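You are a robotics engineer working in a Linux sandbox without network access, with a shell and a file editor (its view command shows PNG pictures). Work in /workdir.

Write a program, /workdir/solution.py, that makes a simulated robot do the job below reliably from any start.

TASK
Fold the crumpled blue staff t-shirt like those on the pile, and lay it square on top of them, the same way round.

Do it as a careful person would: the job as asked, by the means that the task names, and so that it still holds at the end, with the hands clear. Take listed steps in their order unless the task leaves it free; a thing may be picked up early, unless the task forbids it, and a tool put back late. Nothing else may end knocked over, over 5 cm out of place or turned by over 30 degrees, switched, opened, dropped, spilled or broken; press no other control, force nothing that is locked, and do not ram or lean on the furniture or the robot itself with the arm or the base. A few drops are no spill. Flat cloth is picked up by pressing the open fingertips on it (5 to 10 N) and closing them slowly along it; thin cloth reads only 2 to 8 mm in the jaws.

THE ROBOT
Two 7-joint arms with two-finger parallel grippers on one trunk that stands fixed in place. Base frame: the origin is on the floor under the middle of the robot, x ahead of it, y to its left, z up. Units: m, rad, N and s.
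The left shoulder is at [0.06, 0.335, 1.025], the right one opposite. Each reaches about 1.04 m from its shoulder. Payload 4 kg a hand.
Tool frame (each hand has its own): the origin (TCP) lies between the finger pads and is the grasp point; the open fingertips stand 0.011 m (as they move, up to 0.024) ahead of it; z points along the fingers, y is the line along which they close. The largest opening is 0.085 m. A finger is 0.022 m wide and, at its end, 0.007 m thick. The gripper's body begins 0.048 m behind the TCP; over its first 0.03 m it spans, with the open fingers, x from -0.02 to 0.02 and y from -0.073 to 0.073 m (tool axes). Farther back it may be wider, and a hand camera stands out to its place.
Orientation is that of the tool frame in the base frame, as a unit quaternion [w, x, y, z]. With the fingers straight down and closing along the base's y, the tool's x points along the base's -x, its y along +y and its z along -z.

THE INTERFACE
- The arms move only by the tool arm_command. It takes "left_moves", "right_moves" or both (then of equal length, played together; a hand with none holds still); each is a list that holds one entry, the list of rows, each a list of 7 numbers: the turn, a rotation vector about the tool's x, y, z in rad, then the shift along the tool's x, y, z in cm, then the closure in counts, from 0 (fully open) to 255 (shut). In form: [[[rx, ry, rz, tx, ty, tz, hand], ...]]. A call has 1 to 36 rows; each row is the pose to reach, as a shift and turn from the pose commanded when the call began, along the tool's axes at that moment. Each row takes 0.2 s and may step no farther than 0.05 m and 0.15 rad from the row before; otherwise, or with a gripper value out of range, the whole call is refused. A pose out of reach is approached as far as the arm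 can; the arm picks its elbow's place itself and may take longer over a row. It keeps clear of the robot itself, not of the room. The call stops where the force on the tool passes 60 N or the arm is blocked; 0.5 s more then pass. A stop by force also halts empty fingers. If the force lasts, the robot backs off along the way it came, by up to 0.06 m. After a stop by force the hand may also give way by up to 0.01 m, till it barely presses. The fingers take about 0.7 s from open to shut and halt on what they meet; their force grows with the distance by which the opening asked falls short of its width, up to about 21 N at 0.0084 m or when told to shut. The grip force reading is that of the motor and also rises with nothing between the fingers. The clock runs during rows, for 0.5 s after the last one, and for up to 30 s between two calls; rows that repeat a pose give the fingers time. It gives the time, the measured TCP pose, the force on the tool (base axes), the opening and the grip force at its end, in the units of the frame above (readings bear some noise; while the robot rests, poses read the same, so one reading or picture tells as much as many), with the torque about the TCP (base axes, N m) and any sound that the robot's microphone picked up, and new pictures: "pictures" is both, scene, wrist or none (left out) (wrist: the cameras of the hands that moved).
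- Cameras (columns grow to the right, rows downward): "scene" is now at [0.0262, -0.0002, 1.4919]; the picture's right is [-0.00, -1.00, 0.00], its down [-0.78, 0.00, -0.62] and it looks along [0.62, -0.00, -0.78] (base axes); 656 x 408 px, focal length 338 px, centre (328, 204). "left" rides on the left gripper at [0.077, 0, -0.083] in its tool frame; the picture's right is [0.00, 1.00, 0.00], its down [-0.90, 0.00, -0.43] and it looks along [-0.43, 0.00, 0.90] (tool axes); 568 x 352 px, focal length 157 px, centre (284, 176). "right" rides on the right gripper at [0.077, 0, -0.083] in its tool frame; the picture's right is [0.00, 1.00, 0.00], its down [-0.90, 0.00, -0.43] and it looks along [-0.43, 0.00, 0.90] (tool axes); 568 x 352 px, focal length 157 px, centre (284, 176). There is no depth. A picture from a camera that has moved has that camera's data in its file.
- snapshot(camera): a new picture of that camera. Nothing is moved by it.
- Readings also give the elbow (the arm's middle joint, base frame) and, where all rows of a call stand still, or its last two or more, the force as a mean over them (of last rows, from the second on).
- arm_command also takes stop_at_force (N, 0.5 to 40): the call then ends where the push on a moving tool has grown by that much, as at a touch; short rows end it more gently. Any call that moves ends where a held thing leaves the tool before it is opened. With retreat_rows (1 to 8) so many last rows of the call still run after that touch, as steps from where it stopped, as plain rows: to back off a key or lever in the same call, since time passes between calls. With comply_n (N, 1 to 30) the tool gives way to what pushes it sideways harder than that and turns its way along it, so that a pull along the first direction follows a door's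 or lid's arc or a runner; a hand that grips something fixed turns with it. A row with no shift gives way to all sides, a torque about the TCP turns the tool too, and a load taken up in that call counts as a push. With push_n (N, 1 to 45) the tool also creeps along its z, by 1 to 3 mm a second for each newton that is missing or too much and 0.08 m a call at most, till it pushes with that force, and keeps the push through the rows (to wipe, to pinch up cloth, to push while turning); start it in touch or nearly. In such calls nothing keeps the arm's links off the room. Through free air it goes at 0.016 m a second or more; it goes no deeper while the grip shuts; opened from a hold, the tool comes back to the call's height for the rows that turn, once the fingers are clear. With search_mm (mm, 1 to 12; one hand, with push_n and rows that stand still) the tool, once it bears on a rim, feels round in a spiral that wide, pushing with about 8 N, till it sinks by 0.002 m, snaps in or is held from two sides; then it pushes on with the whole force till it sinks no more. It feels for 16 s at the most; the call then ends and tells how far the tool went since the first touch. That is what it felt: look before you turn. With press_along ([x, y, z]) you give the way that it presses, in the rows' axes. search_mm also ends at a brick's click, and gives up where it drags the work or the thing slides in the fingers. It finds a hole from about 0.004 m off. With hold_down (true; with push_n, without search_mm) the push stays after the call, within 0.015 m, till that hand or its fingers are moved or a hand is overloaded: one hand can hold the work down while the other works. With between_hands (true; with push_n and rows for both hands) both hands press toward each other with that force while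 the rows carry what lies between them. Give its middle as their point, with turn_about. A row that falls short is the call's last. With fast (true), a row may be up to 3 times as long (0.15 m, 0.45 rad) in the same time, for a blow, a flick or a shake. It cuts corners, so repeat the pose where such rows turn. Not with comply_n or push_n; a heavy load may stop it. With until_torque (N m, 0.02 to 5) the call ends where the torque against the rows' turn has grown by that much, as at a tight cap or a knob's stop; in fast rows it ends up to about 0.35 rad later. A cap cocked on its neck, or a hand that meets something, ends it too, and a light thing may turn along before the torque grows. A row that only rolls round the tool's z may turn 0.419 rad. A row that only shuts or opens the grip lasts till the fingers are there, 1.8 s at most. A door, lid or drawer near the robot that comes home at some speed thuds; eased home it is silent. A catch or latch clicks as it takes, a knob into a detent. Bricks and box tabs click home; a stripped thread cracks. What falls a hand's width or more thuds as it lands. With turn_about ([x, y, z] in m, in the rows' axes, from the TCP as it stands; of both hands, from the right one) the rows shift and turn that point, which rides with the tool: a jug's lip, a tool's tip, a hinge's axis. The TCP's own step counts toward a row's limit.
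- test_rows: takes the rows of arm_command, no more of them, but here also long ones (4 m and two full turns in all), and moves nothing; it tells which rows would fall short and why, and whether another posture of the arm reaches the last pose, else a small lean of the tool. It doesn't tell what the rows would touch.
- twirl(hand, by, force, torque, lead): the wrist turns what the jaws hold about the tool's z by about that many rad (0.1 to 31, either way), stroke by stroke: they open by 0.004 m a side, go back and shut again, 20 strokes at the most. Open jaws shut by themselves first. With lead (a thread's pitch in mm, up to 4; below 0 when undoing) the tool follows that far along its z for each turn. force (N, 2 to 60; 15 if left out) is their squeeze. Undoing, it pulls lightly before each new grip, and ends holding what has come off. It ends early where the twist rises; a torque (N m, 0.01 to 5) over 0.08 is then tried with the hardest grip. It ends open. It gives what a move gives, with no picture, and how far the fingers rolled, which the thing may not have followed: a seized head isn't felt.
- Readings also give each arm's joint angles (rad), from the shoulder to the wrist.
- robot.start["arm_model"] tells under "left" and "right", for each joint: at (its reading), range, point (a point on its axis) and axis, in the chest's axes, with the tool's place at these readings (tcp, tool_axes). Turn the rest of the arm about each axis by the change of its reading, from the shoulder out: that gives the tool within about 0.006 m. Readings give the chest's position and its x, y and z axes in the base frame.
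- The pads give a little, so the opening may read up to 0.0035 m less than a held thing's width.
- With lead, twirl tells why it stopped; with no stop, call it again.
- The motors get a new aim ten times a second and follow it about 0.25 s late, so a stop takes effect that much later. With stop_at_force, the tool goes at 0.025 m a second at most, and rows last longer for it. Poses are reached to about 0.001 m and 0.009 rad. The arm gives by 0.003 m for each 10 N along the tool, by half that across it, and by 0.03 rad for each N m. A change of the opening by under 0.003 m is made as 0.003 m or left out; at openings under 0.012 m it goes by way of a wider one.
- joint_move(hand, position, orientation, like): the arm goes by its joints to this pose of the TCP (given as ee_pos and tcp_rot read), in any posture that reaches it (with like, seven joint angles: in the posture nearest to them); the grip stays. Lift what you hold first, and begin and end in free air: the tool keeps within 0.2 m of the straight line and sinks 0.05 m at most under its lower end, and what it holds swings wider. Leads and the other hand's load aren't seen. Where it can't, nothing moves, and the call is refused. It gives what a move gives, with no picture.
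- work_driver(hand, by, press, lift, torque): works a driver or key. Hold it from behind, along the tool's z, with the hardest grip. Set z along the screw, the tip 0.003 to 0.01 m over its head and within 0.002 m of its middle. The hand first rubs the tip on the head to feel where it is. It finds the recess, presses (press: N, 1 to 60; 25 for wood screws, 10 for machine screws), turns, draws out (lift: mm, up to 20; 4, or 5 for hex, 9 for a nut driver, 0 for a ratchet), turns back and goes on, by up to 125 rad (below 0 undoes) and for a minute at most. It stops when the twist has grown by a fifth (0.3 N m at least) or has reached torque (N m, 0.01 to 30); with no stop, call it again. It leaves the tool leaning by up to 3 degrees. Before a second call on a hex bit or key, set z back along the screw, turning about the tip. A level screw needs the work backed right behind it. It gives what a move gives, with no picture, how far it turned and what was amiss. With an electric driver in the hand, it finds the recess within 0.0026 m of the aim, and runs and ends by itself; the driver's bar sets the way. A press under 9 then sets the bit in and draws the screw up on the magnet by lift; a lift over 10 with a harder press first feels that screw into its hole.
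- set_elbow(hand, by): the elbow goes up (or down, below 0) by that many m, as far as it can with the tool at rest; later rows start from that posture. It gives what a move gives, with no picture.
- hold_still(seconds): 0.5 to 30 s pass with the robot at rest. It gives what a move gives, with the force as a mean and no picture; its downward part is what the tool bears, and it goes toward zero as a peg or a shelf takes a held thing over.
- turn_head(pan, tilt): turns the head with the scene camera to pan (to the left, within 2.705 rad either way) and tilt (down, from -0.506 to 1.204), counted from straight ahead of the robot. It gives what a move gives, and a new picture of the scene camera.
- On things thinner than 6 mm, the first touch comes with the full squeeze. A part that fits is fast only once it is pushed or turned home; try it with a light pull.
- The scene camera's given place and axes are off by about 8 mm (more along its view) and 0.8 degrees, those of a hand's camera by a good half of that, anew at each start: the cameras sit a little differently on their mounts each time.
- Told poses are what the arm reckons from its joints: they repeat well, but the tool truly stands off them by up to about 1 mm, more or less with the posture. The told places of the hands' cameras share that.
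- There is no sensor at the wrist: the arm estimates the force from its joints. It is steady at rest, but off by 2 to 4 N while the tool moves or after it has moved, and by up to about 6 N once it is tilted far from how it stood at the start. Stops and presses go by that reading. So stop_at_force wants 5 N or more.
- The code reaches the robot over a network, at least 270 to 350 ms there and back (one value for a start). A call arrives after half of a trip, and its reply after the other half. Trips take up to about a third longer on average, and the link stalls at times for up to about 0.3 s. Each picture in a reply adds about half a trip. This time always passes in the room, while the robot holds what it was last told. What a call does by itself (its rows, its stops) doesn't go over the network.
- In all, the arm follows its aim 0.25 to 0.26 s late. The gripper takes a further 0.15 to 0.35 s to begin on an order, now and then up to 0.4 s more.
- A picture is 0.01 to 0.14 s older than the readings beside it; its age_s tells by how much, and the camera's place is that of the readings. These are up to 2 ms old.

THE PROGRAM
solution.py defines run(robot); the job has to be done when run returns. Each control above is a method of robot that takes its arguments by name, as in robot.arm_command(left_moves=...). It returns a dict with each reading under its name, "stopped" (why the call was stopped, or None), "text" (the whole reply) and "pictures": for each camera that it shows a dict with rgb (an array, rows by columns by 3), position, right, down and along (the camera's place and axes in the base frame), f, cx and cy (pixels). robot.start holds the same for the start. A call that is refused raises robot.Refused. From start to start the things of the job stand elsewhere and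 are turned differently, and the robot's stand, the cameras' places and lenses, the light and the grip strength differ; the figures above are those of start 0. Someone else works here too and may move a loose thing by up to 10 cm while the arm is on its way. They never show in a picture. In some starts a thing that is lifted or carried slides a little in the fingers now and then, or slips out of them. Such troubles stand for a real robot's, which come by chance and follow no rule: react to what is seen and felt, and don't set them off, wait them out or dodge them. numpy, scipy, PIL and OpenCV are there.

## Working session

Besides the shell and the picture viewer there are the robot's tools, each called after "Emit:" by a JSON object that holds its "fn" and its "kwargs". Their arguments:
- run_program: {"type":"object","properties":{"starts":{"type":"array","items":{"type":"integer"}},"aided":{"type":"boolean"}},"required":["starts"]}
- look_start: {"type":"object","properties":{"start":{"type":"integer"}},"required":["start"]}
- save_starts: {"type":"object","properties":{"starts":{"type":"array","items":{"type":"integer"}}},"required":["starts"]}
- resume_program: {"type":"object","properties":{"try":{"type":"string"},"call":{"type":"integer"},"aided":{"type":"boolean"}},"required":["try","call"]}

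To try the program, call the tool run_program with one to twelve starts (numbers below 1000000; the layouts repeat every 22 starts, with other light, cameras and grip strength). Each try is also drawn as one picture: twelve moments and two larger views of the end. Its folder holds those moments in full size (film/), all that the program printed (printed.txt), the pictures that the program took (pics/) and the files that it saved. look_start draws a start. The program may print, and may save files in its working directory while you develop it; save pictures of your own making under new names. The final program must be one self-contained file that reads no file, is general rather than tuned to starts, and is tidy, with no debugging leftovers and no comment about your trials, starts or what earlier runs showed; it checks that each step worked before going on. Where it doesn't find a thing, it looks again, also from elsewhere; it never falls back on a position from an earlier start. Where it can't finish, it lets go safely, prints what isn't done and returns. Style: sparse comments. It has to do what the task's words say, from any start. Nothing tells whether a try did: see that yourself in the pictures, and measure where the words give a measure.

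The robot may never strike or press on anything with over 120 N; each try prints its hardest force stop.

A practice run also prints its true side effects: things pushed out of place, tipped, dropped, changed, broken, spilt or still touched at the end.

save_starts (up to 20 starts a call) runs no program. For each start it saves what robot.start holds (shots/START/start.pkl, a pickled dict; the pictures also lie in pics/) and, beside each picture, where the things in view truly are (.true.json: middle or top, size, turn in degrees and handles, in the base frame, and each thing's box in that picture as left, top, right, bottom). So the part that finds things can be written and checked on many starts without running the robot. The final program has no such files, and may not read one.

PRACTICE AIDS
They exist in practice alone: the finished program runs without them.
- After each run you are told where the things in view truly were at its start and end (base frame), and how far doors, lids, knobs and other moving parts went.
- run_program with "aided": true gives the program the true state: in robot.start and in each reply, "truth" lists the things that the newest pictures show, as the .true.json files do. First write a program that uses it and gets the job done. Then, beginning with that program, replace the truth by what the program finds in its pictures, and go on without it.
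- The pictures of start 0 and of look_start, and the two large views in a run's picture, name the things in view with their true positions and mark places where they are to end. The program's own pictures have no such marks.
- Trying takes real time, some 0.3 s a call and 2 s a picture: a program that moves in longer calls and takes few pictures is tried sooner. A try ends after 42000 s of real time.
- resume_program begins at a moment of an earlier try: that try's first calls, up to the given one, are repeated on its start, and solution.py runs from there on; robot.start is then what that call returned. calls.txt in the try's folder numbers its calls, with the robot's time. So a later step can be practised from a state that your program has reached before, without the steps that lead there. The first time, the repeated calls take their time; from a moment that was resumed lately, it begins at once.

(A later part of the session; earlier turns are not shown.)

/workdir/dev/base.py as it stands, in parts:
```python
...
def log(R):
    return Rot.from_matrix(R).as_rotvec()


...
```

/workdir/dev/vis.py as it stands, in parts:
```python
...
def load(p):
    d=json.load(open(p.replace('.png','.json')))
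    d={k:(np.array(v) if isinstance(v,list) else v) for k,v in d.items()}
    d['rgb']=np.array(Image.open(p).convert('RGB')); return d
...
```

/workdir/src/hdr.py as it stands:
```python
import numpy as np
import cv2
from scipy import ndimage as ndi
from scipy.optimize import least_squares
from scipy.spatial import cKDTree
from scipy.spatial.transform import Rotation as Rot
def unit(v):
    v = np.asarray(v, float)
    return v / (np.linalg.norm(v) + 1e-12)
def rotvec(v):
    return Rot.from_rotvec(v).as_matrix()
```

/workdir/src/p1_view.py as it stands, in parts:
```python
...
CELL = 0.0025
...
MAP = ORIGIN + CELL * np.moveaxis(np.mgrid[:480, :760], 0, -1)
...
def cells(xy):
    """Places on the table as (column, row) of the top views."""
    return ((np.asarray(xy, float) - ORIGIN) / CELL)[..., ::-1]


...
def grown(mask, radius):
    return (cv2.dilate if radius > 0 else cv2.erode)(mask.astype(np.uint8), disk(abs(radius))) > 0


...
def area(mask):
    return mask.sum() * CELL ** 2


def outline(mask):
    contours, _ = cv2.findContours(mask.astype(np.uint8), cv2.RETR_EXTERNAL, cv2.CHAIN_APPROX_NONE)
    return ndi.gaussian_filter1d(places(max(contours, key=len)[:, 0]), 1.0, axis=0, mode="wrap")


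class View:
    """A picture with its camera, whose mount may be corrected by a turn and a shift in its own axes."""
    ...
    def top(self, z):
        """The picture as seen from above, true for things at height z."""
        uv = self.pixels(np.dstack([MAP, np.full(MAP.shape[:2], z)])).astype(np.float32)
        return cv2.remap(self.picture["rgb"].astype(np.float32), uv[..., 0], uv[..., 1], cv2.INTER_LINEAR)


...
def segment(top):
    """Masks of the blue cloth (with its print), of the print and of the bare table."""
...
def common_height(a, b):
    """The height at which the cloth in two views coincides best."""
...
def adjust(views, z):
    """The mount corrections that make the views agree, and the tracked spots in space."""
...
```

```bash
cd /workdir; cat dev/e10.py; echo ------; cat dev/e11.py; echo ------; cat dev/e12.py; echo -----; cat dev/e13.py; echo -----; cat dev/e14.py; echo ----; cat src/t_cal.py src/t_seg.py; cat dev/vis.py dev/show.py dev/mock.py dev/mont.py
```

```text
def run(robot):
    g = Rig(robot)
    g.move(left=dict(p=[0.6, 0.36, 0.93], yaw=PI / 2), right=dict(p=[0.52, -0.1, 0.93], yaw=-PI / 2))
    pinch(g, left=([0.658, 0.390], PI / 2 - 0.1), right=([0.602, -0.077], -PI / 2 - 0.2))
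    g.move(left=[dict(dp=[0.01, 0, 0.02]), dict(p=[0.75, 0.36, 0.905], yaw=PI / 2), dict(p=[0.965, 0.36, 1.285])],
           right=[dict(dp=[0.01, 0, 0.02]), dict(p=[0.72, -0.15, 0.905], yaw=-PI / 2), dict(p=[0.965, -0.235, 1.285])])
    g.say('up')
    g.move(left=dict(dp=[0, 0.025, 0], step=0.005), right=dict(dp=[0, -0.025, 0]), stop_at_force=5)
    g.say('stretched')
    y = {h: g.at[h][1] - 0.002 * SIDE[h] for h in HANDS}
    both(g, lambda h: [dict(p=[1.03, y[h], 1.27]), dict(p=[1.015, y[h], 1.22]), dict(p=[0.56, y[h], 0.795]), dict(p=[0.505, y[h], 0.756], step=0.03)])
    g.say('laid')
    both(g, lambda h: [dict(grip=150), dict(dp=[-0.025, 0.01 * SIDE[h], 0.01]), dict(dp=[0, 0, 0.1]), dict(p=[0.5, 0.55 * SIDE[h], 1.0])], pictures='scene')
    g.say('A')
    c, neck = own(g)[:, :2], np.array(shirt(g)['neck'][:2])
    e = unit(c[1] - c[0]); u = np.array([-e[1], e[0]])
    hem = c[1] - 0.082 * e + 0.02 * u
    top = neck + 0.15 * e - 0.025 * u
    print(e, hem, top)
    e = unit(top - hem); u = e.copy(); e = np.array([e[1], -e[0]])
    a = np.arctan2(e[1], e[0])
    g.move(left=dict(p=[*top, 0.9]), right=dict(p=[*hem, 0.9]))
    pinch(g, left=(top, PI / 2 + a), right=(hem, -PI / 2 + a))
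    P = {'left': top, 'right': hem}
    both(g, lambda h: [dict(p=[*(P[h] - 0.01 * e), 0.77]), dict(p=[*(P[h] - 0.215 * e), 0.97])])
    g.say('up')
    both(g, lambda h: dict(dp=[*(0.016 * SIDE[h] * u), 0], step=0.004), stop_at_force=5, pictures='scene')
    g.say('stretched')
    P = {h: g.at[h][:2] + 0.215 * e - 0.001 * SIDE[h] * u for h in HANDS}
    both(g, lambda h: [dict(p=[*(P[h] - 0.215 * e), 0.95]), dict(p=[*(P[h] - 0.05 * e), 0.79]), dict(p=[*(P[h] + 0.025 * e), 0.758], step=0.03)])
    g.say('laid')
    both(g, lambda h: [dict(grip=150), dict(dp=[0.025, 0.01 * SIDE[h], 0.01]), dict(dp=[0, 0, 0.1]), dict(p=[0.5, 0.55 * SIDE[h], 1.0])], pictures='scene')
    g.say('B')
    print(shirt(g))

    neck = np.array(shirt(g)['neck'][:2])
    mid = neck - 0.345 * u + 0.008 * e
    near, far = mid - 0.122 * e, mid + 0.122 * e
    lean = 0.43 * e
    g.move(left=dict(p=[*near, 0.9], yaw=PI + a, lean=lean), right=dict(p=[*far, 0.9], yaw=-PI + a, lean=lean))
    pinch(g, lean=lean, left=(near, PI + a), right=(far, -PI + a))
    both(g, lambda h: [dict(dp=[0, 0, 0.03]), dict(dp=[0, 0.02, 0.09])], pictures='both')
    g.say('lifted')
    Y = {'left': -0.378, 'right': -0.63}
    g.move(left=dict(p=[0.49, 0.12, 1.15], yaw=PI, lean=[0.43, 0]), right=dict(p=[0.742, 0.12, 1.15], yaw=-PI, lean=[0.43, 0]), pictures='both')
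    g.say('up')
    g.move(left=[dict(p=[0.52, -0.05, 1.18], yaw=0.75 * PI), dict(p=[0.56, Y['left'], 1.18], yaw=PI / 2)],
           right=[dict(p=[0.70, -0.228, 1.18], yaw=-1.25 * PI), dict(p=[0.56, Y['right'], 1.18], yaw=-1.5 * PI)], pictures='both')
    g.say('turned')
    go = lambda *pts, **k: both(g, lambda h: [dict(p=[x, Y[h], z], lean=easy_lean(h, [x, Y[h], z])) for x, z in pts], **k)
    for k in 'ab':
        swing(g, SW[k], Y, wait=1.0, pictures='both')
        g.say('swing ' + k)
        go((0.66, 0.93), (0.68, 1.17))
        if k == 'a':
            swing(g, SW['a'][:7], Y, wait=0.5)
            for i in range(7):
                r = robot.test_rows(left_moves=[[[0, 0, 0, 0, 0, 0, 255]]])
                print([t.get('neck') for t in r['truth'] if 'staff' in t['name']], r['text'][:80].replace('\n', ' '))
    go((0.795, 1.17), pictures='both')
    g.say('far')
    go((0.795, 1.10), (0.775, 1.02), (0.70, 0.92), (0.58, 0.825), pictures='both')
    g.say('static')
    go((0.66, 0.93), (0.68, 1.17))
    swing(g, SW['b'], Y, wait=1.0)
    g.say('swing b')
    both(g, lambda h: dict(p=[0.54, Y[h], 0.803], lean=[0, -0.43] if h == 'left' else [0, 0], step=0.02), pictures='both')
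    g.say('down')
    both(g, lambda h: [dict(grip=150), dict(dp=[-0.02, 0.01 * SIDE[h], 0.01]), dict(dp=[0, 0, 0.1]), dict(p=[0.45, -0.2 + 0.5 * SIDE[h], 1.05])], pictures='scene')
    g.take(robot.turn_head(pan=-0.6, tilt=0.8))
    g.say('end')
    print(shirt(g))
------

def piles(g):
    g.take(g.robot.snapshot(camera='scene'))
    print([(t['centre'], t.get('turn_deg'), t.get('size')) if 'centre' in t else t for t in g.read['truth'] if 'folded' in t['name']])


def run(robot):
    g = Rig(robot)
    g.move(left=dict(p=[0.5, 0.55, 1.0]), right=dict(p=[0.71, -0.70, 0.87], yaw=-PI / 2))
    g.take(robot.snapshot(camera='scene')); print([t for t in g.read['truth'] if 'folded' in t['name']])
    g.move(right=[dict(z=0.745, step=0.03)])
    g.say('down')
    g.move(right=dict(dp=[0, 0.18, 0], step=0.02), stop_at_force=20, pictures='both')
    g.say('pushed')
    g.move(right=[dict(dp=[0, -0.02, 0]), dict(z=0.9)])
    piles(g)
    def go(tag, L, R, **k):
        t = g.read['clock']
        g.move(left=L, right=R, **k)
        print(tag, round(g.read['clock'] - t, 1), [np.round(1000 * (g.pose(h)[0] - d['p'])).tolist() for h, d in zip(HANDS, (L, R))], g.read['left_elbow'], g.read['right_elbow'], g.read['text'].split('clock')[0][:300].replace('\n', ' '))
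    a = -0.65
    go('Apinch', dict(p=[0.55, 0.13, 0.87], yaw=PI + a, grip=255), dict(p=[0.78, -0.045, 0.87], yaw=a, grip=255), pictures='scene')
    go('up', dict(p=[0.55, 0.1, 1.2], yaw=PI + a / 2), dict(p=[0.82, 0.0, 1.2], yaw=a / 2), pictures='scene')
    go('over', dict(p=[0.545, -0.2, 1.08], yaw=PI, lean=[0.3, -0.4]), dict(p=[0.835, -0.2, 1.08], yaw=0), pictures='scene')
    go('mid', dict(p=[0.545, -0.33, 0.95]), dict(p=[0.835, -0.33, 0.95]), pictures='scene')
    go('laid', dict(p=[0.545, -0.49, 0.81]), dict(p=[0.835, -0.49, 0.81]), pictures='scene')
    go('B0', dict(p=[0.545, -0.235, 0.86], lean=[0.35, 0]), dict(p=[0.835, -0.235, 0.86]))
    go('B', dict(p=[0.545, -0.235, 0.80], lean=[0.35, 0]), dict(p=[0.835, -0.235, 0.80]), pictures='both')
    go('Bv', dict(p=[0.545, -0.235, 0.80], lean=[0.15, 0]), dict(p=[0.835, -0.235, 0.80]), pictures='scene')
    go('Bup', dict(p=[0.545, -0.44, 1.01], lean=[0.3, -0.4]), dict(p=[0.835, -0.44, 1.01]), pictures='scene')
    go('Bdown', dict(p=[0.545, -0.21, 0.81], lean=[0.3, 0]), dict(p=[0.835, -0.21, 0.81]))
    g.move(left=[dict(z=0.9), dict(p=[0.5, 0.55, 1.0], lean=[0, 0])], right=[dict(z=0.9), dict(p=[0.71, -0.18, 0.87], yaw=-PI / 2, grip=0)])
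    piles(g)
    g.move(right=[dict(z=0.745, step=0.03)])
    g.say('down')
    g.move(right=dict(dp=[0, -0.168, 0], step=0.02), pictures='both')
    g.say('pushed')
    g.move(right=[dict(dp=[0, 0.02, 0]), dict(z=0.9)])
    piles(g)
------

def run(robot):
    g = Rig(robot)
    c = own(g)[:, :2]
    e = unit(c[1] - c[0]); u = np.array([-e[1], e[0]]); a = np.arctan2(e[1], e[0])
    mid = c[:2].mean(0) + 0.32 * u
    near, far = mid - 0.165 * e, mid + 0.165 * e
    g.move(left=dict(p=[*far, 0.9], yaw=PI + a), right=dict(p=[*near, 0.9], yaw=a))
    pinch(g, left=(far, PI + a), right=(near, a))
    g.move(left=[dict(dp=[0, 0, 0.03]), dict(p=[0.925, 0.36, 1.15], yaw=PI)], right=[dict(dp=[0, 0, 0.03]), dict(p=[0.61, 0.36, 1.15], yaw=0)], pictures='scene')
    g.say('up')
    g.move(left=dict(dp=[0.012, 0, 0], step=0.004), right=dict(dp=[-0.012, 0, 0]), stop_at_force=5, pictures='both')
    g.say('stretched')
    X = {'left': g.at['left'][0] - 0.001, 'right': g.at['right'][0] + 0.001}
    both(g, lambda h: [dict(p=[X[h], 0.41, 1.135]), dict(p=[X[h], 0.385, 1.09], step=0.03), dict(p=[X[h], 0.07, 0.795]), dict(p=[X[h], 0.01, 0.756], step=0.03)])
    g.say('laid')
    both(g, lambda h: [dict(grip=150), dict(dp=[0, -0.025, 0.01]), dict(dp=[0, 0, 0.1]), dict(p=[0.5, 0.55 * SIDE[h], 1.0])], pictures='scene')
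    g.say('cross')
    c = own(g)[:, :2]
    xm = shirt(g)['neck'][0]
    P = {'left': np.array([xm - 0.137, c[:2, 1].mean() - 0.03]), 'right': np.array([xm - 0.137, 0.04])}
    g.move(left=dict(p=[*P['left'], 0.9], yaw=PI / 2), right=dict(p=[*P['right'], 0.9], yaw=-PI / 2))
    pinch(g, z=0.752, open_=80, push=10, left=(P['left'], PI / 2), right=(P['right'], -PI / 2))
    both(g, lambda h: [dict(dp=[0.01, 0, 0.03]), dict(dp=[0.09, 0, 0.14])], pictures='both')
    g.say('lifted')
    both(g, lambda h: [dict(p=[0.96, P[h][1] - 0.1, 1.27])], pictures='both')
    g.say('up')
    both(g, lambda h: dict(dp=[0, 0.008 * SIDE[h], 0], step=0.004), stop_at_force=5)
    g.say('stretched')
    y = {h: g.at[h][1] - 0.001 * SIDE[h] for h in HANDS}
    both(g, lambda h: [dict(p=[1.03, y[h], 1.255]), dict(p=[1.015, y[h], 1.205]), dict(p=[0.58, y[h], 0.8]), dict(p=[0.525, y[h], 0.76], step=0.03)])
    g.say('laid')
    both(g, lambda h: [dict(grip=120), dict(dp=[-0.025, 0.01 * SIDE[h], 0.01]), dict(dp=[0, 0, 0.1]), dict(p=[0.5, 0.55 * SIDE[h], 1.0])], pictures='scene')
    g.say('A')
-----

def heap_frame(g):
    ref = np.array([[0.542, -0.045], [0.545, -0.078], [0.507, 0.159], [0.59, 0.282], [0.721, 0.218]])
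    now = np.vstack([own(g)[:, :2], shirt(g)['neck'][:2]])
    a, b = (ref - ref.mean(0)) @ [1, 1j], (now - now.mean(0)) @ [1, 1j]
    r = np.vdot(a, b); r /= abs(r)
    def f(p):
        q = ((np.array(p) - ref.mean(0)) @ [1, 1j]) * r
        return np.array([q.real, q.imag]) + now.mean(0)
    return f, np.angle(r)


def run(robot):
    g = Rig(robot)
    k = which(robot)
    g.take(robot.turn_head(pan=-0.05, tilt=0.9))
    g.move(left=dict(p=[0.55, 0.45, 0.8], yaw=PI, grip=255), right=dict(p=[0.88, -0.22, 0.8], yaw=-PI, grip=255), pictures='both')
    g.say('cal1')
    g.move(left=dict(p=[0.9, 0.3, 0.8]), right=dict(p=[0.6, -0.32, 0.83]), pictures='both')
    g.say('cal2')
    f, a = heap_frame(g)
    L, R = (f([0.682, 0.293]), f([0.625, -0.262])) if k == 0 else (f([0.595, 0.258]), f([0.562, -0.058]))
    g.move(left=[dict(z=0.88), dict(p=[*L, 0.88], yaw=PI / 2 + a, grip=130)], right=[dict(z=0.88), dict(p=[*R, 0.88], yaw=-PI / 2 + a, grip=130)], pictures='wrist')
    pinch(g, z=0.752, left=(L, PI / 2 + a), right=(R, -PI / 2 + a))
    d = np.linalg.norm(L - R) / 2
    g.move(left=[dict(dp=[0, 0, 0.03]), dict(p=[0.56, 0.1 + d, 1.27], yaw=PI / 2)], right=[dict(dp=[0, 0, 0.03]), dict(p=[0.56, 0.1 - d, 1.27], yaw=-PI / 2)], pictures='scene')
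    g.say('up')
    g.move(left=dict(dp=[0, 0.39 - d, 0], step=0.01), right=dict(dp=[0, d - 0.39, 0]), stop_at_force=5, pictures='scene')
    g.say('stretched')
    y = {h: g.at[h][1] - 0.004 * SIDE[h] for h in HANDS}
    both(g, lambda h: [dict(p=[0.45, y[h], 1.22]), dict(p=[0.46, y[h], 1.12]), dict(p=[0.72, y[h], 0.90]), dict(p=[0.98, y[h], 0.80]), dict(p=[1.0, y[h], 0.765], step=0.03)])
    g.say('laid')
    both(g, lambda h: [dict(grip=130), dict(dp=[0.01, 0.02 * SIDE[h], 0.04]), dict(dp=[-0.05, 0, 0.1]), dict(p=[0.55, 0.1 + 0.55 * SIDE[h], 1.1])], pictures='both')
    g.say('end')
-----

def run(robot):
    g = Rig(robot)
    g.take(robot.turn_head(pan=-0.05, tilt=0.9))
    g.move(left=dict(p=[0.64, 0.16, 1.04], yaw=0, grip=0), right=dict(p=[0.66, -0.42, 1.04], yaw=0, grip=0), pictures='wrist')
    g.move(left=dict(yaw=PI), right=dict(yaw=-PI), pictures='wrist')
    g.move(left=dict(p=[0.48, 0.62, 1.05], yaw=PI / 2), right=dict(p=[0.42, -0.68, 1.05], yaw=-PI / 2))
    g.take(robot.snapshot(camera='scene'))
    print(g.read['clock'], g.read['truth'])
----
import sys,glob,time; sys.path.insert(0,'/workdir/dev')
from vis import load, Image
exec(open('hdr.py').read()+open('p1_view.py').read())
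ims=[]
for s in (0,1,2,3,4,5,6,7,8,9,11,13):
    t=time.time()
    views=[View(n[4:],load(f'/workdir/runs/018_start{s}/pics/{n}.png')) for n in ('002_left','002_right','003_left','003_right','006_scene')]
    z=common_height(views[4],views[1])
    P,m=adjust(views,z)
    V=[View(v.name,v.picture,m[v.name]) for v in views]
    out=[]
    for W in (views,V):
        c=[]
        for k in (1,3,4):
            cl,wh,tb=segment(W[k].top(0.779)); wh&=MAP[...,1]<-0.36
            c.append(MAP[wh].mean(0)+[0,0.05*(s in(8,13))])
        out.append(np.round(1000*(np.array(c)-[0.67,-0.5])).astype(int).tolist())
    pz=P[(abs(P[:,0]-0.67)<0.05)&(abs(P[:,1]+0.53)<0.12),2]
    print(s,round(z,2),len(P),out,'pilez',np.round(np.median(pz),4),'low',np.round(np.percentile(P[:,2],[5,15]),3),round(time.time()-t,1))
    ims.append(np.mean([v.top(0.742) for v in (V[0],V[2],V[4])],0)[::-1,::-1][80:400,100:680])
Image.fromarray(np.vstack([np.hstack(ims[i:i+3]) for i in range(0,12,3)]).astype(np.uint8)).save('/workdir/pics/t.png')
import sys,glob,time; sys.path.insert(0,'/workdir/dev')
from vis import load, Image
exec(open('hdr.py').read()+open('p1_view.py').read())
ims=[]
for s in (0,1,2,3,4,5,6,7,8,9,11,13):
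    v=View('scene',load(f'/workdir/runs/018_start{s}/pics/006_scene.png'))
    t=v.top(0.745); cl,wh,tb=segment(t)
    im=t.astype(np.uint8).copy()
    for m,c in ((cl,(255,0,0)),(wh,(0,255,0)),(tb,(255,255,0))):
        im[m&~grown(m,-0.0025)]=c
    b=blueness(t); print(s,np.round(np.percentile(b[cl&~wh],[2,50,98]),2),np.round(np.percentile(b[tb],[2,50,98]),2))
    ims.append(im[::-1,::-1][80:400,130:680])
Image.fromarray(np.vstack([np.hstack(ims[i:i+3]) for i in range(0,12,3)]).astype(np.uint8)).save('/workdir/pics/t.png')
import numpy as np, cv2, json, pickle
from PIL import Image
def load(p):
    d=json.load(open(p.replace('.png','.json')))
    d={k:(np.array(v) if isinstance(v,list) else v) for k,v in d.items()}
    d['rgb']=np.array(Image.open(p).convert('RGB')); return d
def proj(pic,P):
    d=np.asarray(P,float)-pic['position']
    z=d@pic['along']
    return np.stack([pic['cx']+pic['f']*(d@pic['right'])/z,pic['cy']+pic['f']*(d@pic['down'])/z],-1)
def top(pic,z=0.742,x=(0.3,1.3),y=(-0.9,0.8),res=0.002,grid=True):
    xs=np.arange(x[1],x[0],-res); ys=np.arange(y[1],y[0],-res)
    X,Y=np.meshgrid(xs,ys,indexing='ij')
    uv=proj(pic,np.stack([X,Y,np.full_like(X,z)],-1)).astype(np.float32)
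    im=cv2.remap(pic['rgb'],uv[...,0]-.5,uv[...,1]-.5,cv2.INTER_CUBIC)
    if grid:
        for gx in np.arange(np.ceil(x[0]*10)/10,x[1],0.1):
            r=int(round((x[1]-gx)/res))
            cv2.putText(im,f'{gx:.1f}',(0,r+4),0,0.4,(255,255,0),1)
            for gy in np.arange(np.ceil(y[0]*10)/10,y[1],0.1):
                c=int(round((y[1]-gy)/res)); cv2.circle(im,(c,r),1,(255,0,0),-1)
        for gy in np.arange(np.ceil(y[0]*10)/10,y[1],0.1):
            c=int(round((y[1]-gy)/res)); cv2.putText(im,f'{gy:.1f}',(c-12,12),0,0.4,(255,255,0),1)
    return im
import sys,glob
from vis import *
from mont import mont
# show.py run topIdx small1,small2,...   (indices among saved pictures, by name)
run=glob.glob(f'/workdir/runs/{sys.argv[1]}*')[0]
fs=sorted(glob.glob(run+'/pics/*.png'))
print(' '.join(f.split('/')[-1][:-4] for f in fs))
sc=[f for f in fs if 'scene' in f]
pick=lambda s: sc[int(s)] if s.lstrip('-').isdigit() else f'{run}/pics/{s}.png'
rows=[]
if sys.argv[2]!='x':
    tops=[top(load(pick(s)),x=(0.4,1.2),y=(-0.72,0.56),res=0.0016) for s in sys.argv[2].split(',')]
    if len(tops)%2: tops.append(tops[0]*0)
    rows+=[np.hstack(tops[i:i+2]) for i in range(0,len(tops),2)]
if len(sys.argv)>3:
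    W=rows[0].shape[1] if rows else 1600
    ims=[cv2.resize(load(pick(s))['rgb'],(W//3,W//3*408//656),interpolation=cv2.INTER_AREA) for s in sys.argv[3].split(',')]
    while len(ims)%3: ims.append(ims[0]*0)
    for i in range(0,len(ims),3):
        r=np.hstack(ims[i:i+3]); rows.append(np.pad(r,((0,0),(0,W-r.shape[1]),(0,0))))
Image.fromarray(np.vstack(rows)).save('/workdir/pics/t.png')
import pickle, json, numpy as np, sys
from scipy.spatial.transform import Rotation as Rot
class Mock:
    class Refused(Exception): pass
    def __init__(s,i):
        s.start=pickle.load(open(f'/workdir/shots/{i}/start.pkl','rb'))
        s.start['truth']=json.load(open(f'/workdir/shots/{i}/pics/000_scene.true.json'))['things']
        s.r=dict(s.start); s.n=0
    def arm_command(s,**k):
        m=3 if k.get('fast') else 1
        for h in ('left','right'):
            if h+'_moves' not in k: continue
            rows=np.array(k[h+'_moves'][0],float); assert 1<=len(rows)<=36
            a=np.vstack([np.zeros(7),rows]); R=Rot.from_rotvec(a[:,:3])
            dt=(R[:-1].inv()*R[1:]).magnitude().max(); dp=np.linalg.norm(np.diff(a[:,3:6],axis=0),axis=1).max()
            if dt>0.15*m or dp>5*m: print('REFUSED',h,dt,dp)
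            w,x,y,z=s.r[h+'_tcp_rot']; R0=Rot.from_quat([x,y,z,w])
            s.r[h+'_ee_pos']=list(s.r[h+'_ee_pos']+R0.apply(rows[-1,3:6]/100))
            x,y,z,w=(R0*R[-1]).as_quat(); s.r[h+'_tcp_rot']=[w,x,y,z]
            s.r[h+'_finger_gap']=max(0.004,0.085*(1-rows[-1,6]/255))
        s.r['clock']+=0.2*len(rows)+0.9
        return dict(s.r)
    def turn_head(s,**k): return dict(s.r)
    def hold_still(s,**k): return dict(s.r)
    def test_rows(s,**k): return dict(s.r,text='')
    def snapshot(s,**k): return dict(s.r)
if __name__=='__main__':
    sys.path.insert(0,'/workdir'); import solution
    for i in sys.argv[1:]: solution.run(Mock(int(i)))
import sys
from PIL import Image, ImageDraw
def mont(files,out,cols=2,scale=1.0):
    ims=[Image.open(f).convert('RGB') for f in files]
    W=int(max(i.width for i in ims)*scale);H=int(max(i.height for i in ims)*scale)
    im=Image.new('RGB',(W*cols,H*((len(ims)+cols-1)//cols)))
    for k,i in enumerate(ims):
        i=i.resize((int(i.width*scale),int(i.height*scale)),Image.LANCZOS)
        ImageDraw.Draw(i).text((3,3),files[k].split('/')[-1],fill=(255,255,0))
        im.paste(i,((k%cols)*W,(k//cols)*H))
    im.save(out)
if __name__=='__main__':
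    mont(sys.argv[3:],'/workdir/pics/m.png',int(sys.argv[1]),float(sys.argv[2]))
```

View /workdir/start0/pics/000_scene.png

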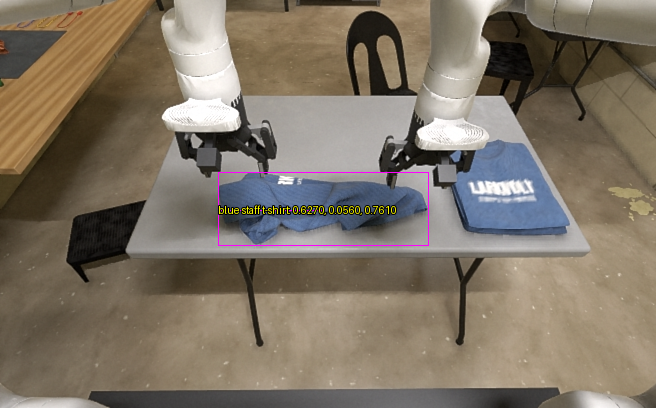

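```bash
cd /workdir/src; cat > t_heap.py <<'EOF'
import sys,glob,time,pickle,os; sys.path.insert(0,'/workdir/dev')
from vis import load, Image
exec(open('hdr.py').read()+open('p1_view.py').read())
cal={}
ims=[]
for s in (0,1,2,3,4,5,6,7,8,9,11,13):
    views=[View(n[4:],load(f'/workdir/runs/018_start{s}/pics/{n}.png')) for n in ('002_left','002_right','003_left','003_right','006_scene')]
    z=common_height(views[4],views[1])
    P,m=adjust(views,z)
    cal[s]=(P,m)
    V=[View(v.name,v.picture,m[v.name]) for v in views]
    if s in (0,3,6,8):
        for k in (4,0):
            ims.append(cv2.resize(np.clip(V[k].top(0.75)*1.3,0,255)[::-1,::-1][240:400,190:510],None,fx=2.5,fy=2.5,interpolation=cv2.INTER_CUBIC))
pickle.dump(cal,open('cal.pkl','wb'))
Image.fromarray(np.clip(np.vstack([np.hstack(ims[i:i+2]) for i in range(0,8,2)]),0,255).astype(np.uint8)).save('/workdir/pics/t.png')
EOF
python3 t_heap.py; tail -3 ../runs/018_start0/printed.txt | cut -c1-2500
```

```text
14.3 [{'name': 'blue staff t-shirt', 'centre': [0.627, 0.056, 0.761], 'corners': [[0.678, -0.258, 0.749], [0.667, 0.298, 0.783], [0.495, 0.183, 0.751], [0.607, -0.284, 0.754]], 'top_z': 0.801, 'own_corners': [[0.542, -0.045, 0.742], [0.545, -0.078, 0.742], [0.507, 0.159, 0.742], [0.59, 0.282, 0.747]], 'lies_open': 0.27, 'neck': [0.721, 0.218, 0.745]}, {'name': 'folded blue t-shirt', 'centre': [0.71, -0.504, 0.769], 'size': [0.286, 0.372, 0.02], 'yaw': -89.0, 'tilt': 0, 'foot_top_z': [0.76, 0.779]}]
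```

View /workdir/pics/t.png

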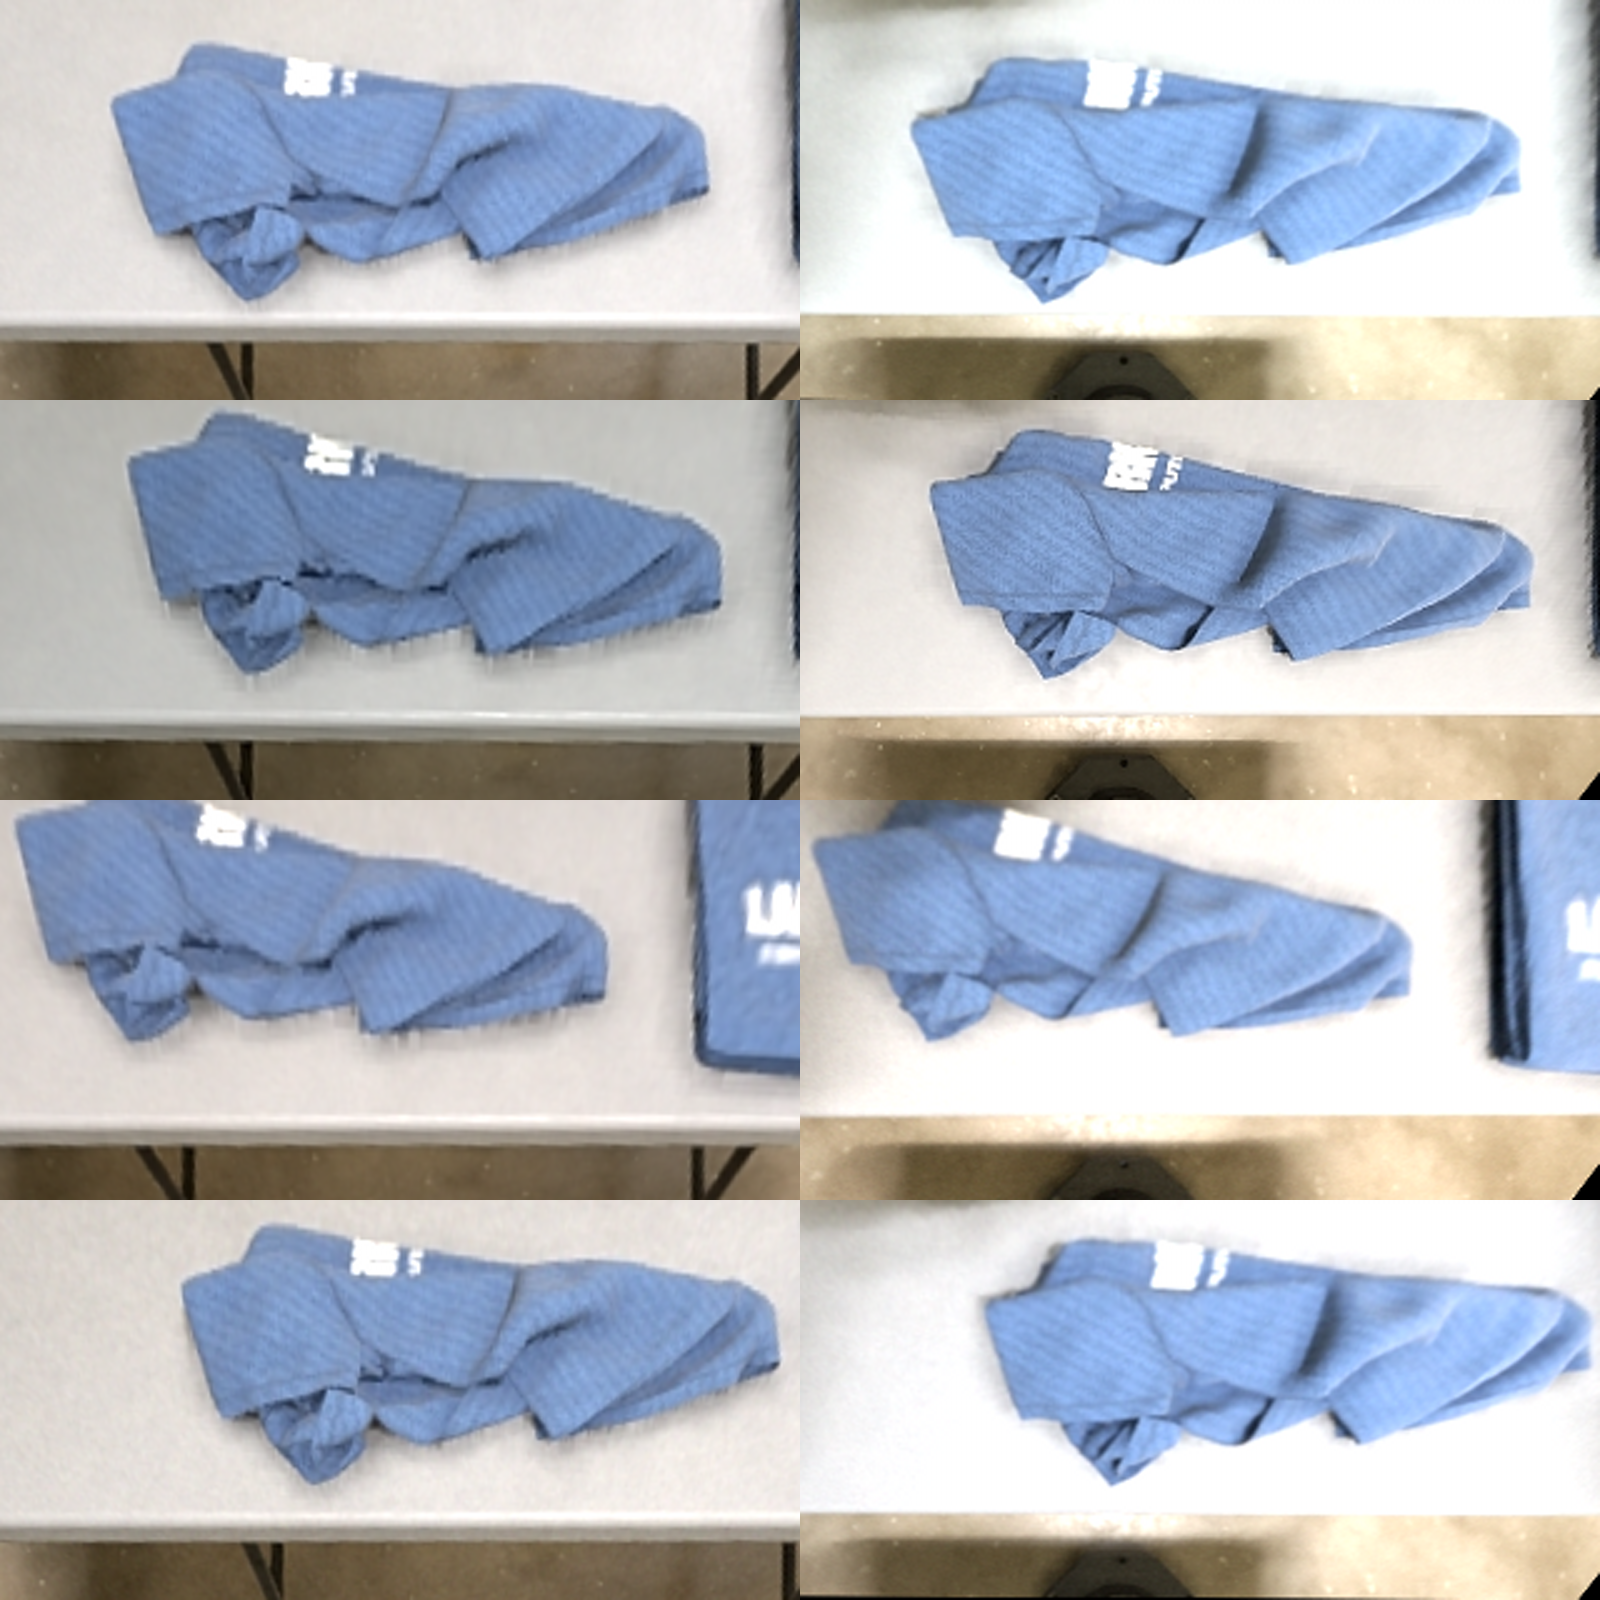

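```bash
cd /workdir/src; cat > t_states.py <<'EOF'
import sys; sys.path.insert(0,'/workdir/dev')
from vis import *
fs=['017_start3/pics/014_scene','017_start0/pics/014_scene','006_start0/pics/013_scene','007_start0/pics/027_scene','016_start0/pics/028_scene','016_start0/pics/040_scene']
t=[top(load(f'/workdir/runs/{f}.png'),x=(0.35,1.2),y=(-0.72,0.6),res=0.0017) for f in fs]
Image.fromarray(np.vstack([np.hstack(t[i:i+2]) for i in (0,2,4)])).save('/workdir/pics/t.png')
EOF
python3 t_states.py; ls ../runs/014_start0/pics ../runs/006_start1/pics ../runs/005_start*/pics | grep png | tr '\n' ' '
```

```text
000_left.png 000_right.png 000_scene.png 005_right.png 006_right.png 006_scene.png 000_left.png 000_right.png 000_scene.png 005_left.png 006_left.png 006_scene.png 000_left.png 000_right.png 000_scene.png 005_right.png 006_right.png 006_scene.png 000_left.png 000_right.png 000_scene.png 006_scene.png 007_scene.png 009_scene.png 010_scene.png 012_right.png 012_scene.png 013_scene.png 014_scene.png 015_left.png 015_right.png 015_scene.png 017_left.png 017_right.png 017_scene.png 018_left.png 018_right.png 018_scene.png 030_scene.png 038_scene.png 040_scene.png 047_left.png 047_right.png 047_scene.png 048_left.png 048_right.png 048_scene.png 049_left.png 049_right.png 049_scene.png 052_left.png 052_right.png 052_scene.png 067_left.png 067_right.png 067_scene.png 069_left.png 069_right.png 069_scene.png 070_left.png 070_right.png 070_scene.png 076_left.png 076_right.png 076_scene.png 077_scene.png 078_scene.png 
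```

View /workdir/pics/t.png

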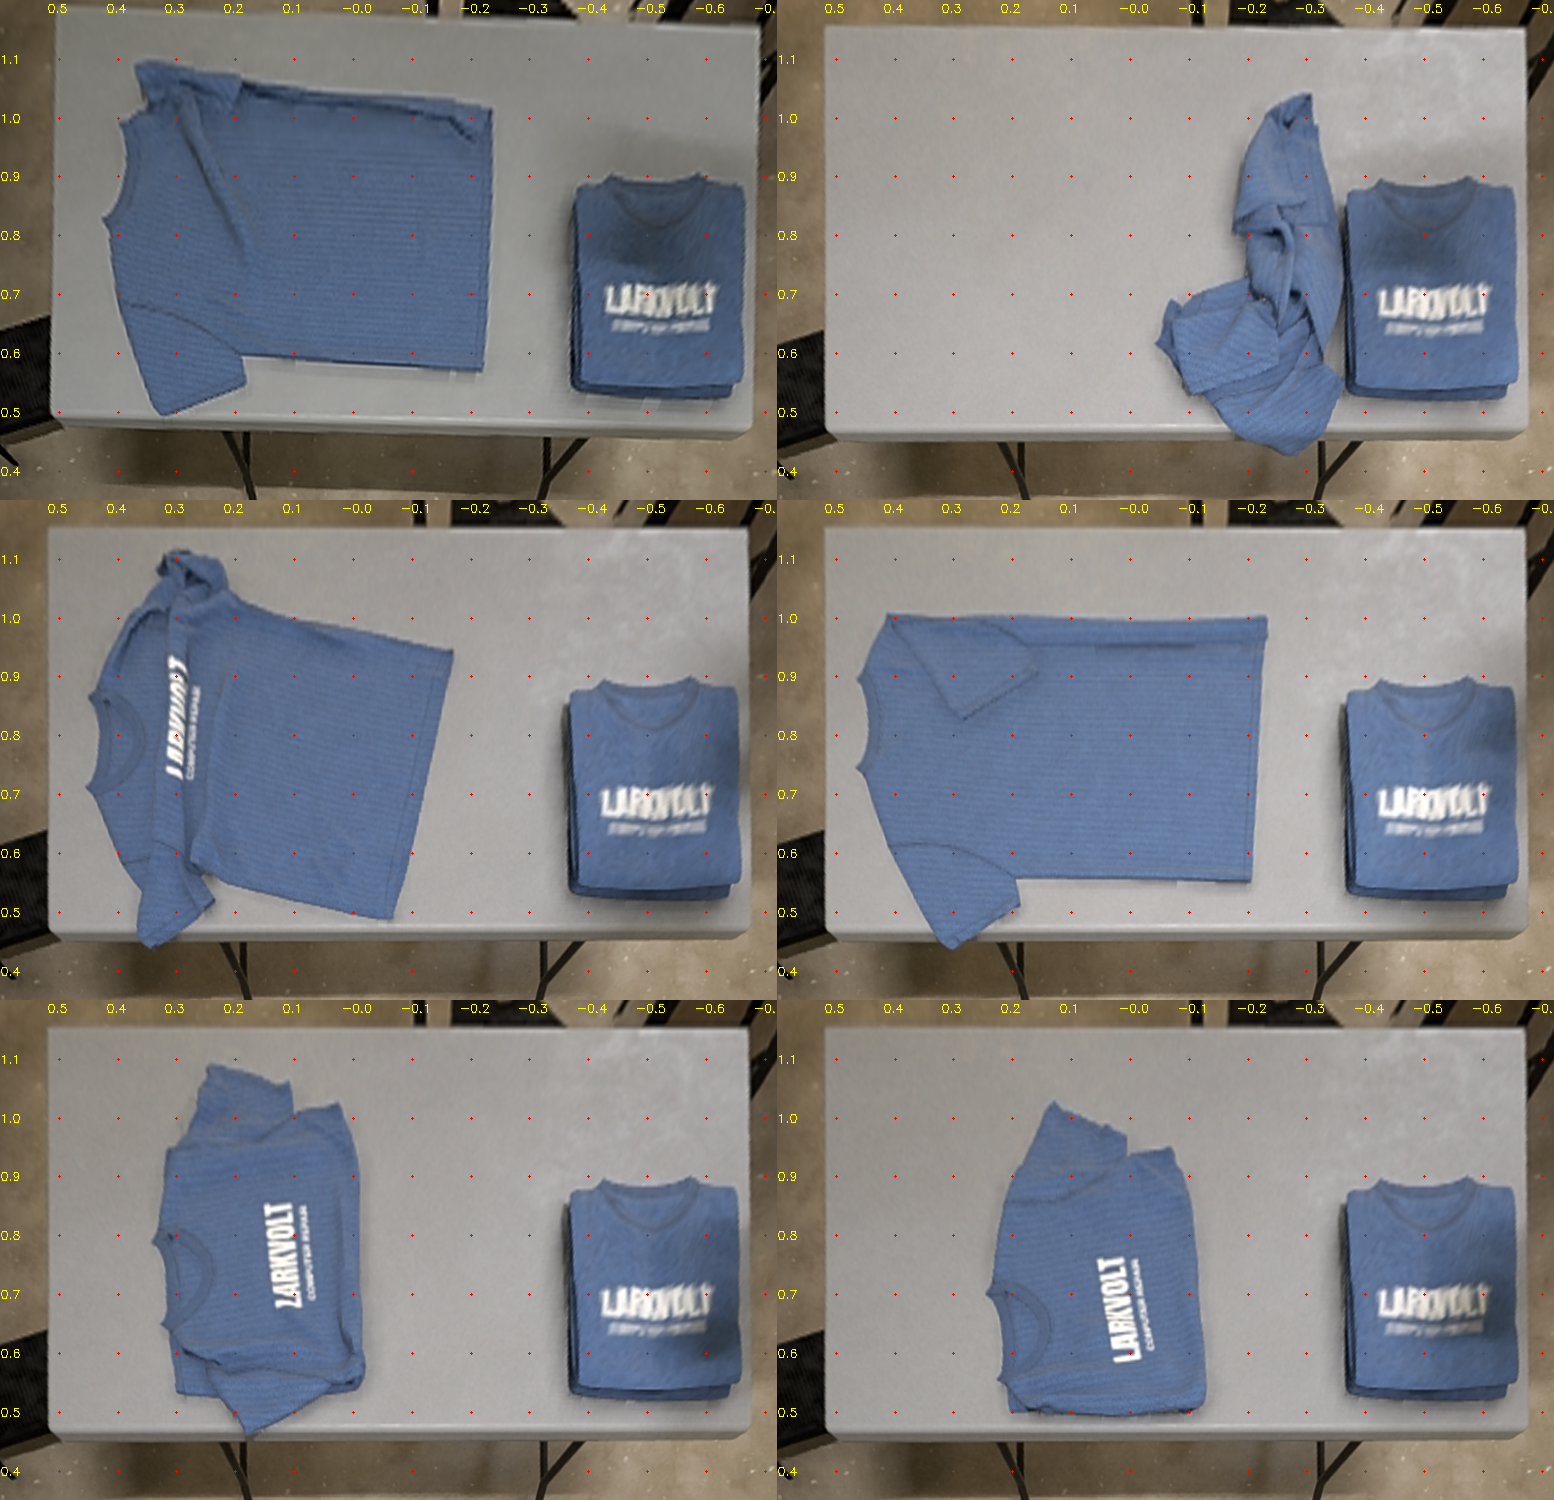

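```bash
cd /workdir/src; cat > p2_shapes.py <<'EOF'


# ---------------------------------------------------------------- shapes

# The shirt's frame: origin between the collar's peaks, x toward the collar, y to the left of that.
LENGTH, HALF_BODY, HALF_SPAN = 0.68, 0.237, 0.365
HALF_SHIRT = np.array([(-LENGTH, 0), (-LENGTH, -0.234), (-0.27, -0.243), (-0.28, -0.3), (-0.16, -HALF_SPAN),
                       (-0.06, -0.205), (0, -0.078), (-0.018, -0.04), (-0.02, 0)])
SHIRT = np.vstack([HALF_SHIRT, HALF_SHIRT[-2:0:-1] * [1, -1]])
PRINT_DROP = 0.225
FOLDED = np.array([0.372, 0.286])
PILE_PRINT_DROP = 0.049


class Pose:
    """A frame on the table."""

    def __init__(self, origin, angle):
        self.origin, self.angle = np.asarray(origin, float), (angle + np.pi) % (2 * np.pi) - np.pi
        self.axes = np.array([[np.cos(angle), np.sin(angle)], [-np.sin(angle), np.cos(angle)]])

    def at(self, local):
        return self.origin + np.asarray(local, float) @ self.axes

    def local(self, xy):
        return (np.asarray(xy, float) - self.origin) @ self.axes.T

    def shifted(self, local):
        return Pose(self.at(local), self.angle)


def box(size):
    return np.array([(-1, -1), (1, -1), (1, 1), (-1, 1)]) * np.asarray(size) / 2


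def rim(polygon, step=0.005):
    """Evenly spaced points round a polygon, counterclockwise, and their outward normals."""
    polygon = np.asarray(polygon, float)
    if cv2.contourArea(polygon.astype(np.float32), oriented=True) < 0:
        polygon = polygon[::-1]
    closed = np.vstack([polygon, polygon[:1]])
    way = np.r_[0, np.cumsum(np.linalg.norm(np.diff(closed, axis=0), axis=1))]
    points = np.c_[tuple(np.interp(np.arange(0, way[-1] - step / 2, step), way, c) for c in closed.T)]
    along = np.roll(points, -2, 0) - np.roll(points, 2, 0)
    return points, along[:, ::-1] * [1, -1] / (np.linalg.norm(along, axis=1, keepdims=True) + 1e-9)


class Edge:
    """The outline of a mask, to which model outlines are fitted."""

    def __init__(self, mask):
        self.points, self.normals = rim(outline(mask), CELL)
        self.tree = cKDTree(np.c_[self.points, 0.015 * self.normals])

    def nearest(self, model, pose):
        return self.tree.query(np.c_[pose.at(model[0]), 0.015 * model[1] @ pose.axes])

    def matches(self, model, pose, within=0.012):
        return self.nearest(model, pose)[0] < within

    def snap(self, model, pose, scales=(0.06, 0.04, 0.03, 0.02, 0.015, 0.01, 0.01, 0.007, 0.007)):
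        for scale in scales:
            miss, k = self.nearest(model, pose)
            points, n = pose.at(model[0]), self.normals[k]
            middle = points.mean(0)
            arm = points - middle
            J = np.c_[n, arm[:, 0] * n[:, 1] - arm[:, 1] * n[:, 0]]
            weighted = J.T / (1 + (miss / scale) ** 2) ** 2
            step = np.linalg.solve(weighted @ J + np.diag([0.3, 0.3, 0.01]), weighted @ ((self.points[k] - points) * n).sum(1))
            pose = Pose(Pose(middle + step[:2], step[2]).at(pose.origin - middle), pose.angle + step[2])
        return pose


def part(model, chosen):
    return model[0][chosen], model[1][chosen]


def prints(top, white):
    """The whole prints in a top view, as poses with x toward the collar."""
    labels, n = ndi.label(grown(white, 0.012))
    found = []
    for k in range(1, n + 1):
        patch, red = labels == k, top[..., 0]
        if area(patch) < 0.008:
            continue
        ground = np.median(red[patch & ~grown(white, 0.005)])
        weight = np.clip(red[patch] - ground - 0.15 * (np.percentile(red[patch], 95) - ground), 0, None)
        middle = np.average(MAP[patch], 0, weight)
        spread, axes = np.linalg.eigh(np.cov(MAP[patch].T, aweights=weight))
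        up = axes[:, 0] * -np.sign(weight @ ((MAP[patch] - middle) @ axes[:, 0]) ** 3)
        if 0.044 < spread[1] ** 0.5 < 0.06 and 0.012 < spread[0] ** 0.5 < 0.028:
            found.append(Pose(middle, np.arctan2(up[1], up[0])))
    return found


def silhouette(pose, view, top_z, foot_z):
    """What a pile covers in a top view made for its top's height."""
    corners = pose.at(box(FOLDED))
    eye = view.position
    foot = eye[:2] + (corners - eye[:2]) * (eye[2] - top_z) / (eye[2] - foot_z)
    return cv2.convexHull(np.vstack([corners, foot]).astype(np.float32))[:, 0].astype(float)


def fit_shirt(mask):
    """The pose at which most of the spread shirt's outline lies on the mask's."""
    edge, model, middle = Edge(mask), rim(SHIRT, 0.012), MAP[mask].mean(0)
    tries = [Pose(middle, a).shifted([0.31 + dx, dy]) for a in np.arange(0, 2 * np.pi, np.pi / 8)
             for dx, dy in ((0, 0), (0.05, 0), (-0.05, 0), (0, 0.06), (0, -0.06))]
    return max((edge.snap(model, p) for p in tries), key=lambda p: np.exp(-(edge.nearest(model, p)[0] / 0.012) ** 2).sum())


def corners(top, mask):
    """Spots just inside the corners of the cloth, each with a merit that is high for sharp and smooth ones."""
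    points = rim(outline(mask), CELL)[0]
    ahead, behind = np.roll(points, -12, 0) - points, np.roll(points, 12, 0) - points
    opening = np.angle((behind @ [1, 1j]) / (ahead @ [1, 1j])) % (2 * np.pi)
    shade = np.log(top[..., 2] + 10)
    creases = abs(ndi.gaussian_filter(shade, 1.2) - ndi.gaussian_filter(shade, 3))
    inner, found = grown(mask, -0.012), []
    for k in np.flatnonzero((opening == ndi.minimum_filter1d(opening, 25, mode="wrap")) & (opening < 2.4)):
        inward = unit(ahead[k] + behind[k])
        spot = points[k] + inward * min(0.019 / np.sin(opening[k] / 2), 0.04)
        near = inner & (np.linalg.norm(MAP - spot, axis=2) < 0.035)
        if near.sum() > 20:
            found.append((spot, -max(opening[k] - 1.7, 0) - min(20 * creases[near].mean(), 1.0)))
    return found
EOF
cat > t_shapes.py <<'EOF'
import sys,glob,time,pickle,os; sys.path.insert(0,'/workdir/dev')
from vis import load, Image
exec(open('hdr.py').read()+open('p1_view.py').read()+open('p2_shapes.py').read())
np.set_printoptions(suppress=True,precision=3,linewidth=200)
cal=pickle.load(open('cal.pkl','rb'))
for s in cal:
    truth=eval(open(f'/workdir/runs/018_start{s}/printed.txt').read().strip().split('\n')[-1].split(' ',1)[1])
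    T=[t for t in truth if 'folded' in t['name']][0]
    P=Pose(T['centre'][:2],np.radians(T['yaw']+90))
    out=[]
    for n in ('006_scene','002_right','003_right'):
        v=View(n[4:],load(f'/workdir/runs/018_start{s}/pics/{n}.png'),cal[s][1][n[4:]])
        t=v.top(0.779); cl,wh,tb=segment(t)
        for p in prints(t,wh):
            out.append(np.r_[1000*P.local(p.origin),np.degrees(p.angle-P.angle)].round(1))
            if n=='006_scene':
                q=p.shifted([PILE_PRINT_DROP,0]); lab=ndi.label(cl)[0]; m=lab==lab[tuple(np.round(cells(q.origin)[::-1]).astype(int))]
                e=Edge(m); model=rim(q.local(silhouette(q,v,0.779,0.74)))
                q=e.snap(model,q); out.append(np.r_[1000*P.local(q.origin),np.degrees(q.angle-P.angle),e.matches(model,q).mean()].round(1))
    print(s,T['centre'],T['yaw'],*out)
for s in cal:
    v=View('scene',load(f'/workdir/runs/018_start{s}/pics/006_scene.png'),cal[s][1]['scene'])
    t=v.top(0.748); cl,wh,tb=segment(t)
    lab=ndi.label(cl)[0]; m=lab==lab[tuple(np.round(cells([0.63,0.05])[::-1]).astype(int))]
    print(s,*[np.r_[p,q].round(2) for p,q in corners(t,m)])
EOF
python3 t_shapes.py
```

```text
0 [0.71, -0.504, 0.769] -89.0 [-54.2   6.1   1. ] [ 6.4  6.9 -2.1  0.4] [-48.8   2.7   1.4] [-45.4   0.4   1.1]
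1 [0.71, -0.504, 0.769] -89.0 [-52.3   2.2   1.3] [ 6.1 -3.  -0.3  0.4] [-48.3   0.5   0.5] [-48.   -1.5   0.7]
2 [0.71, -0.504, 0.769] -89.0 [-55.4   2.4   1. ] [  5.2 -16.6  -1.2   0.4] [-48.1  -0.5  -0.4] [-47.2  -1.4   0.3]
3 [0.71, -0.504, 0.769] -89.0 [-51.3   2.1   0.9] [ 7.5 -6.2 -2.1  0.3] [-47.6   0.5   0.9] [-46.1  -1.    0.8]
4 [0.71, -0.504, 0.769] -89.0 [-47.   -1.5   1.6] [ 11.2 -19.6  -1.4   0.4] [-47.2   0.4   1.5] [-48.3  -2.2   1.1]
5 [0.71, -0.504, 0.769] -89.0 [-58.4   4.1   0.9] [ 3.2 -1.6 -2.4  0.3] [-50.7  -0.1  -0.2] [-48.4  -0.3  -0. ]Traceback (most recent call last):
  File "/workdir/src/t_shapes.py", line 8, in <module>
    T=[t for t in truth if 'folded' in t['name']][0]
      ~~~~~~~~~~~~~~~~~~~~~~~~~~~~~~~~~~~~~~~~~~~^^^
IndexError: list index out of range
```

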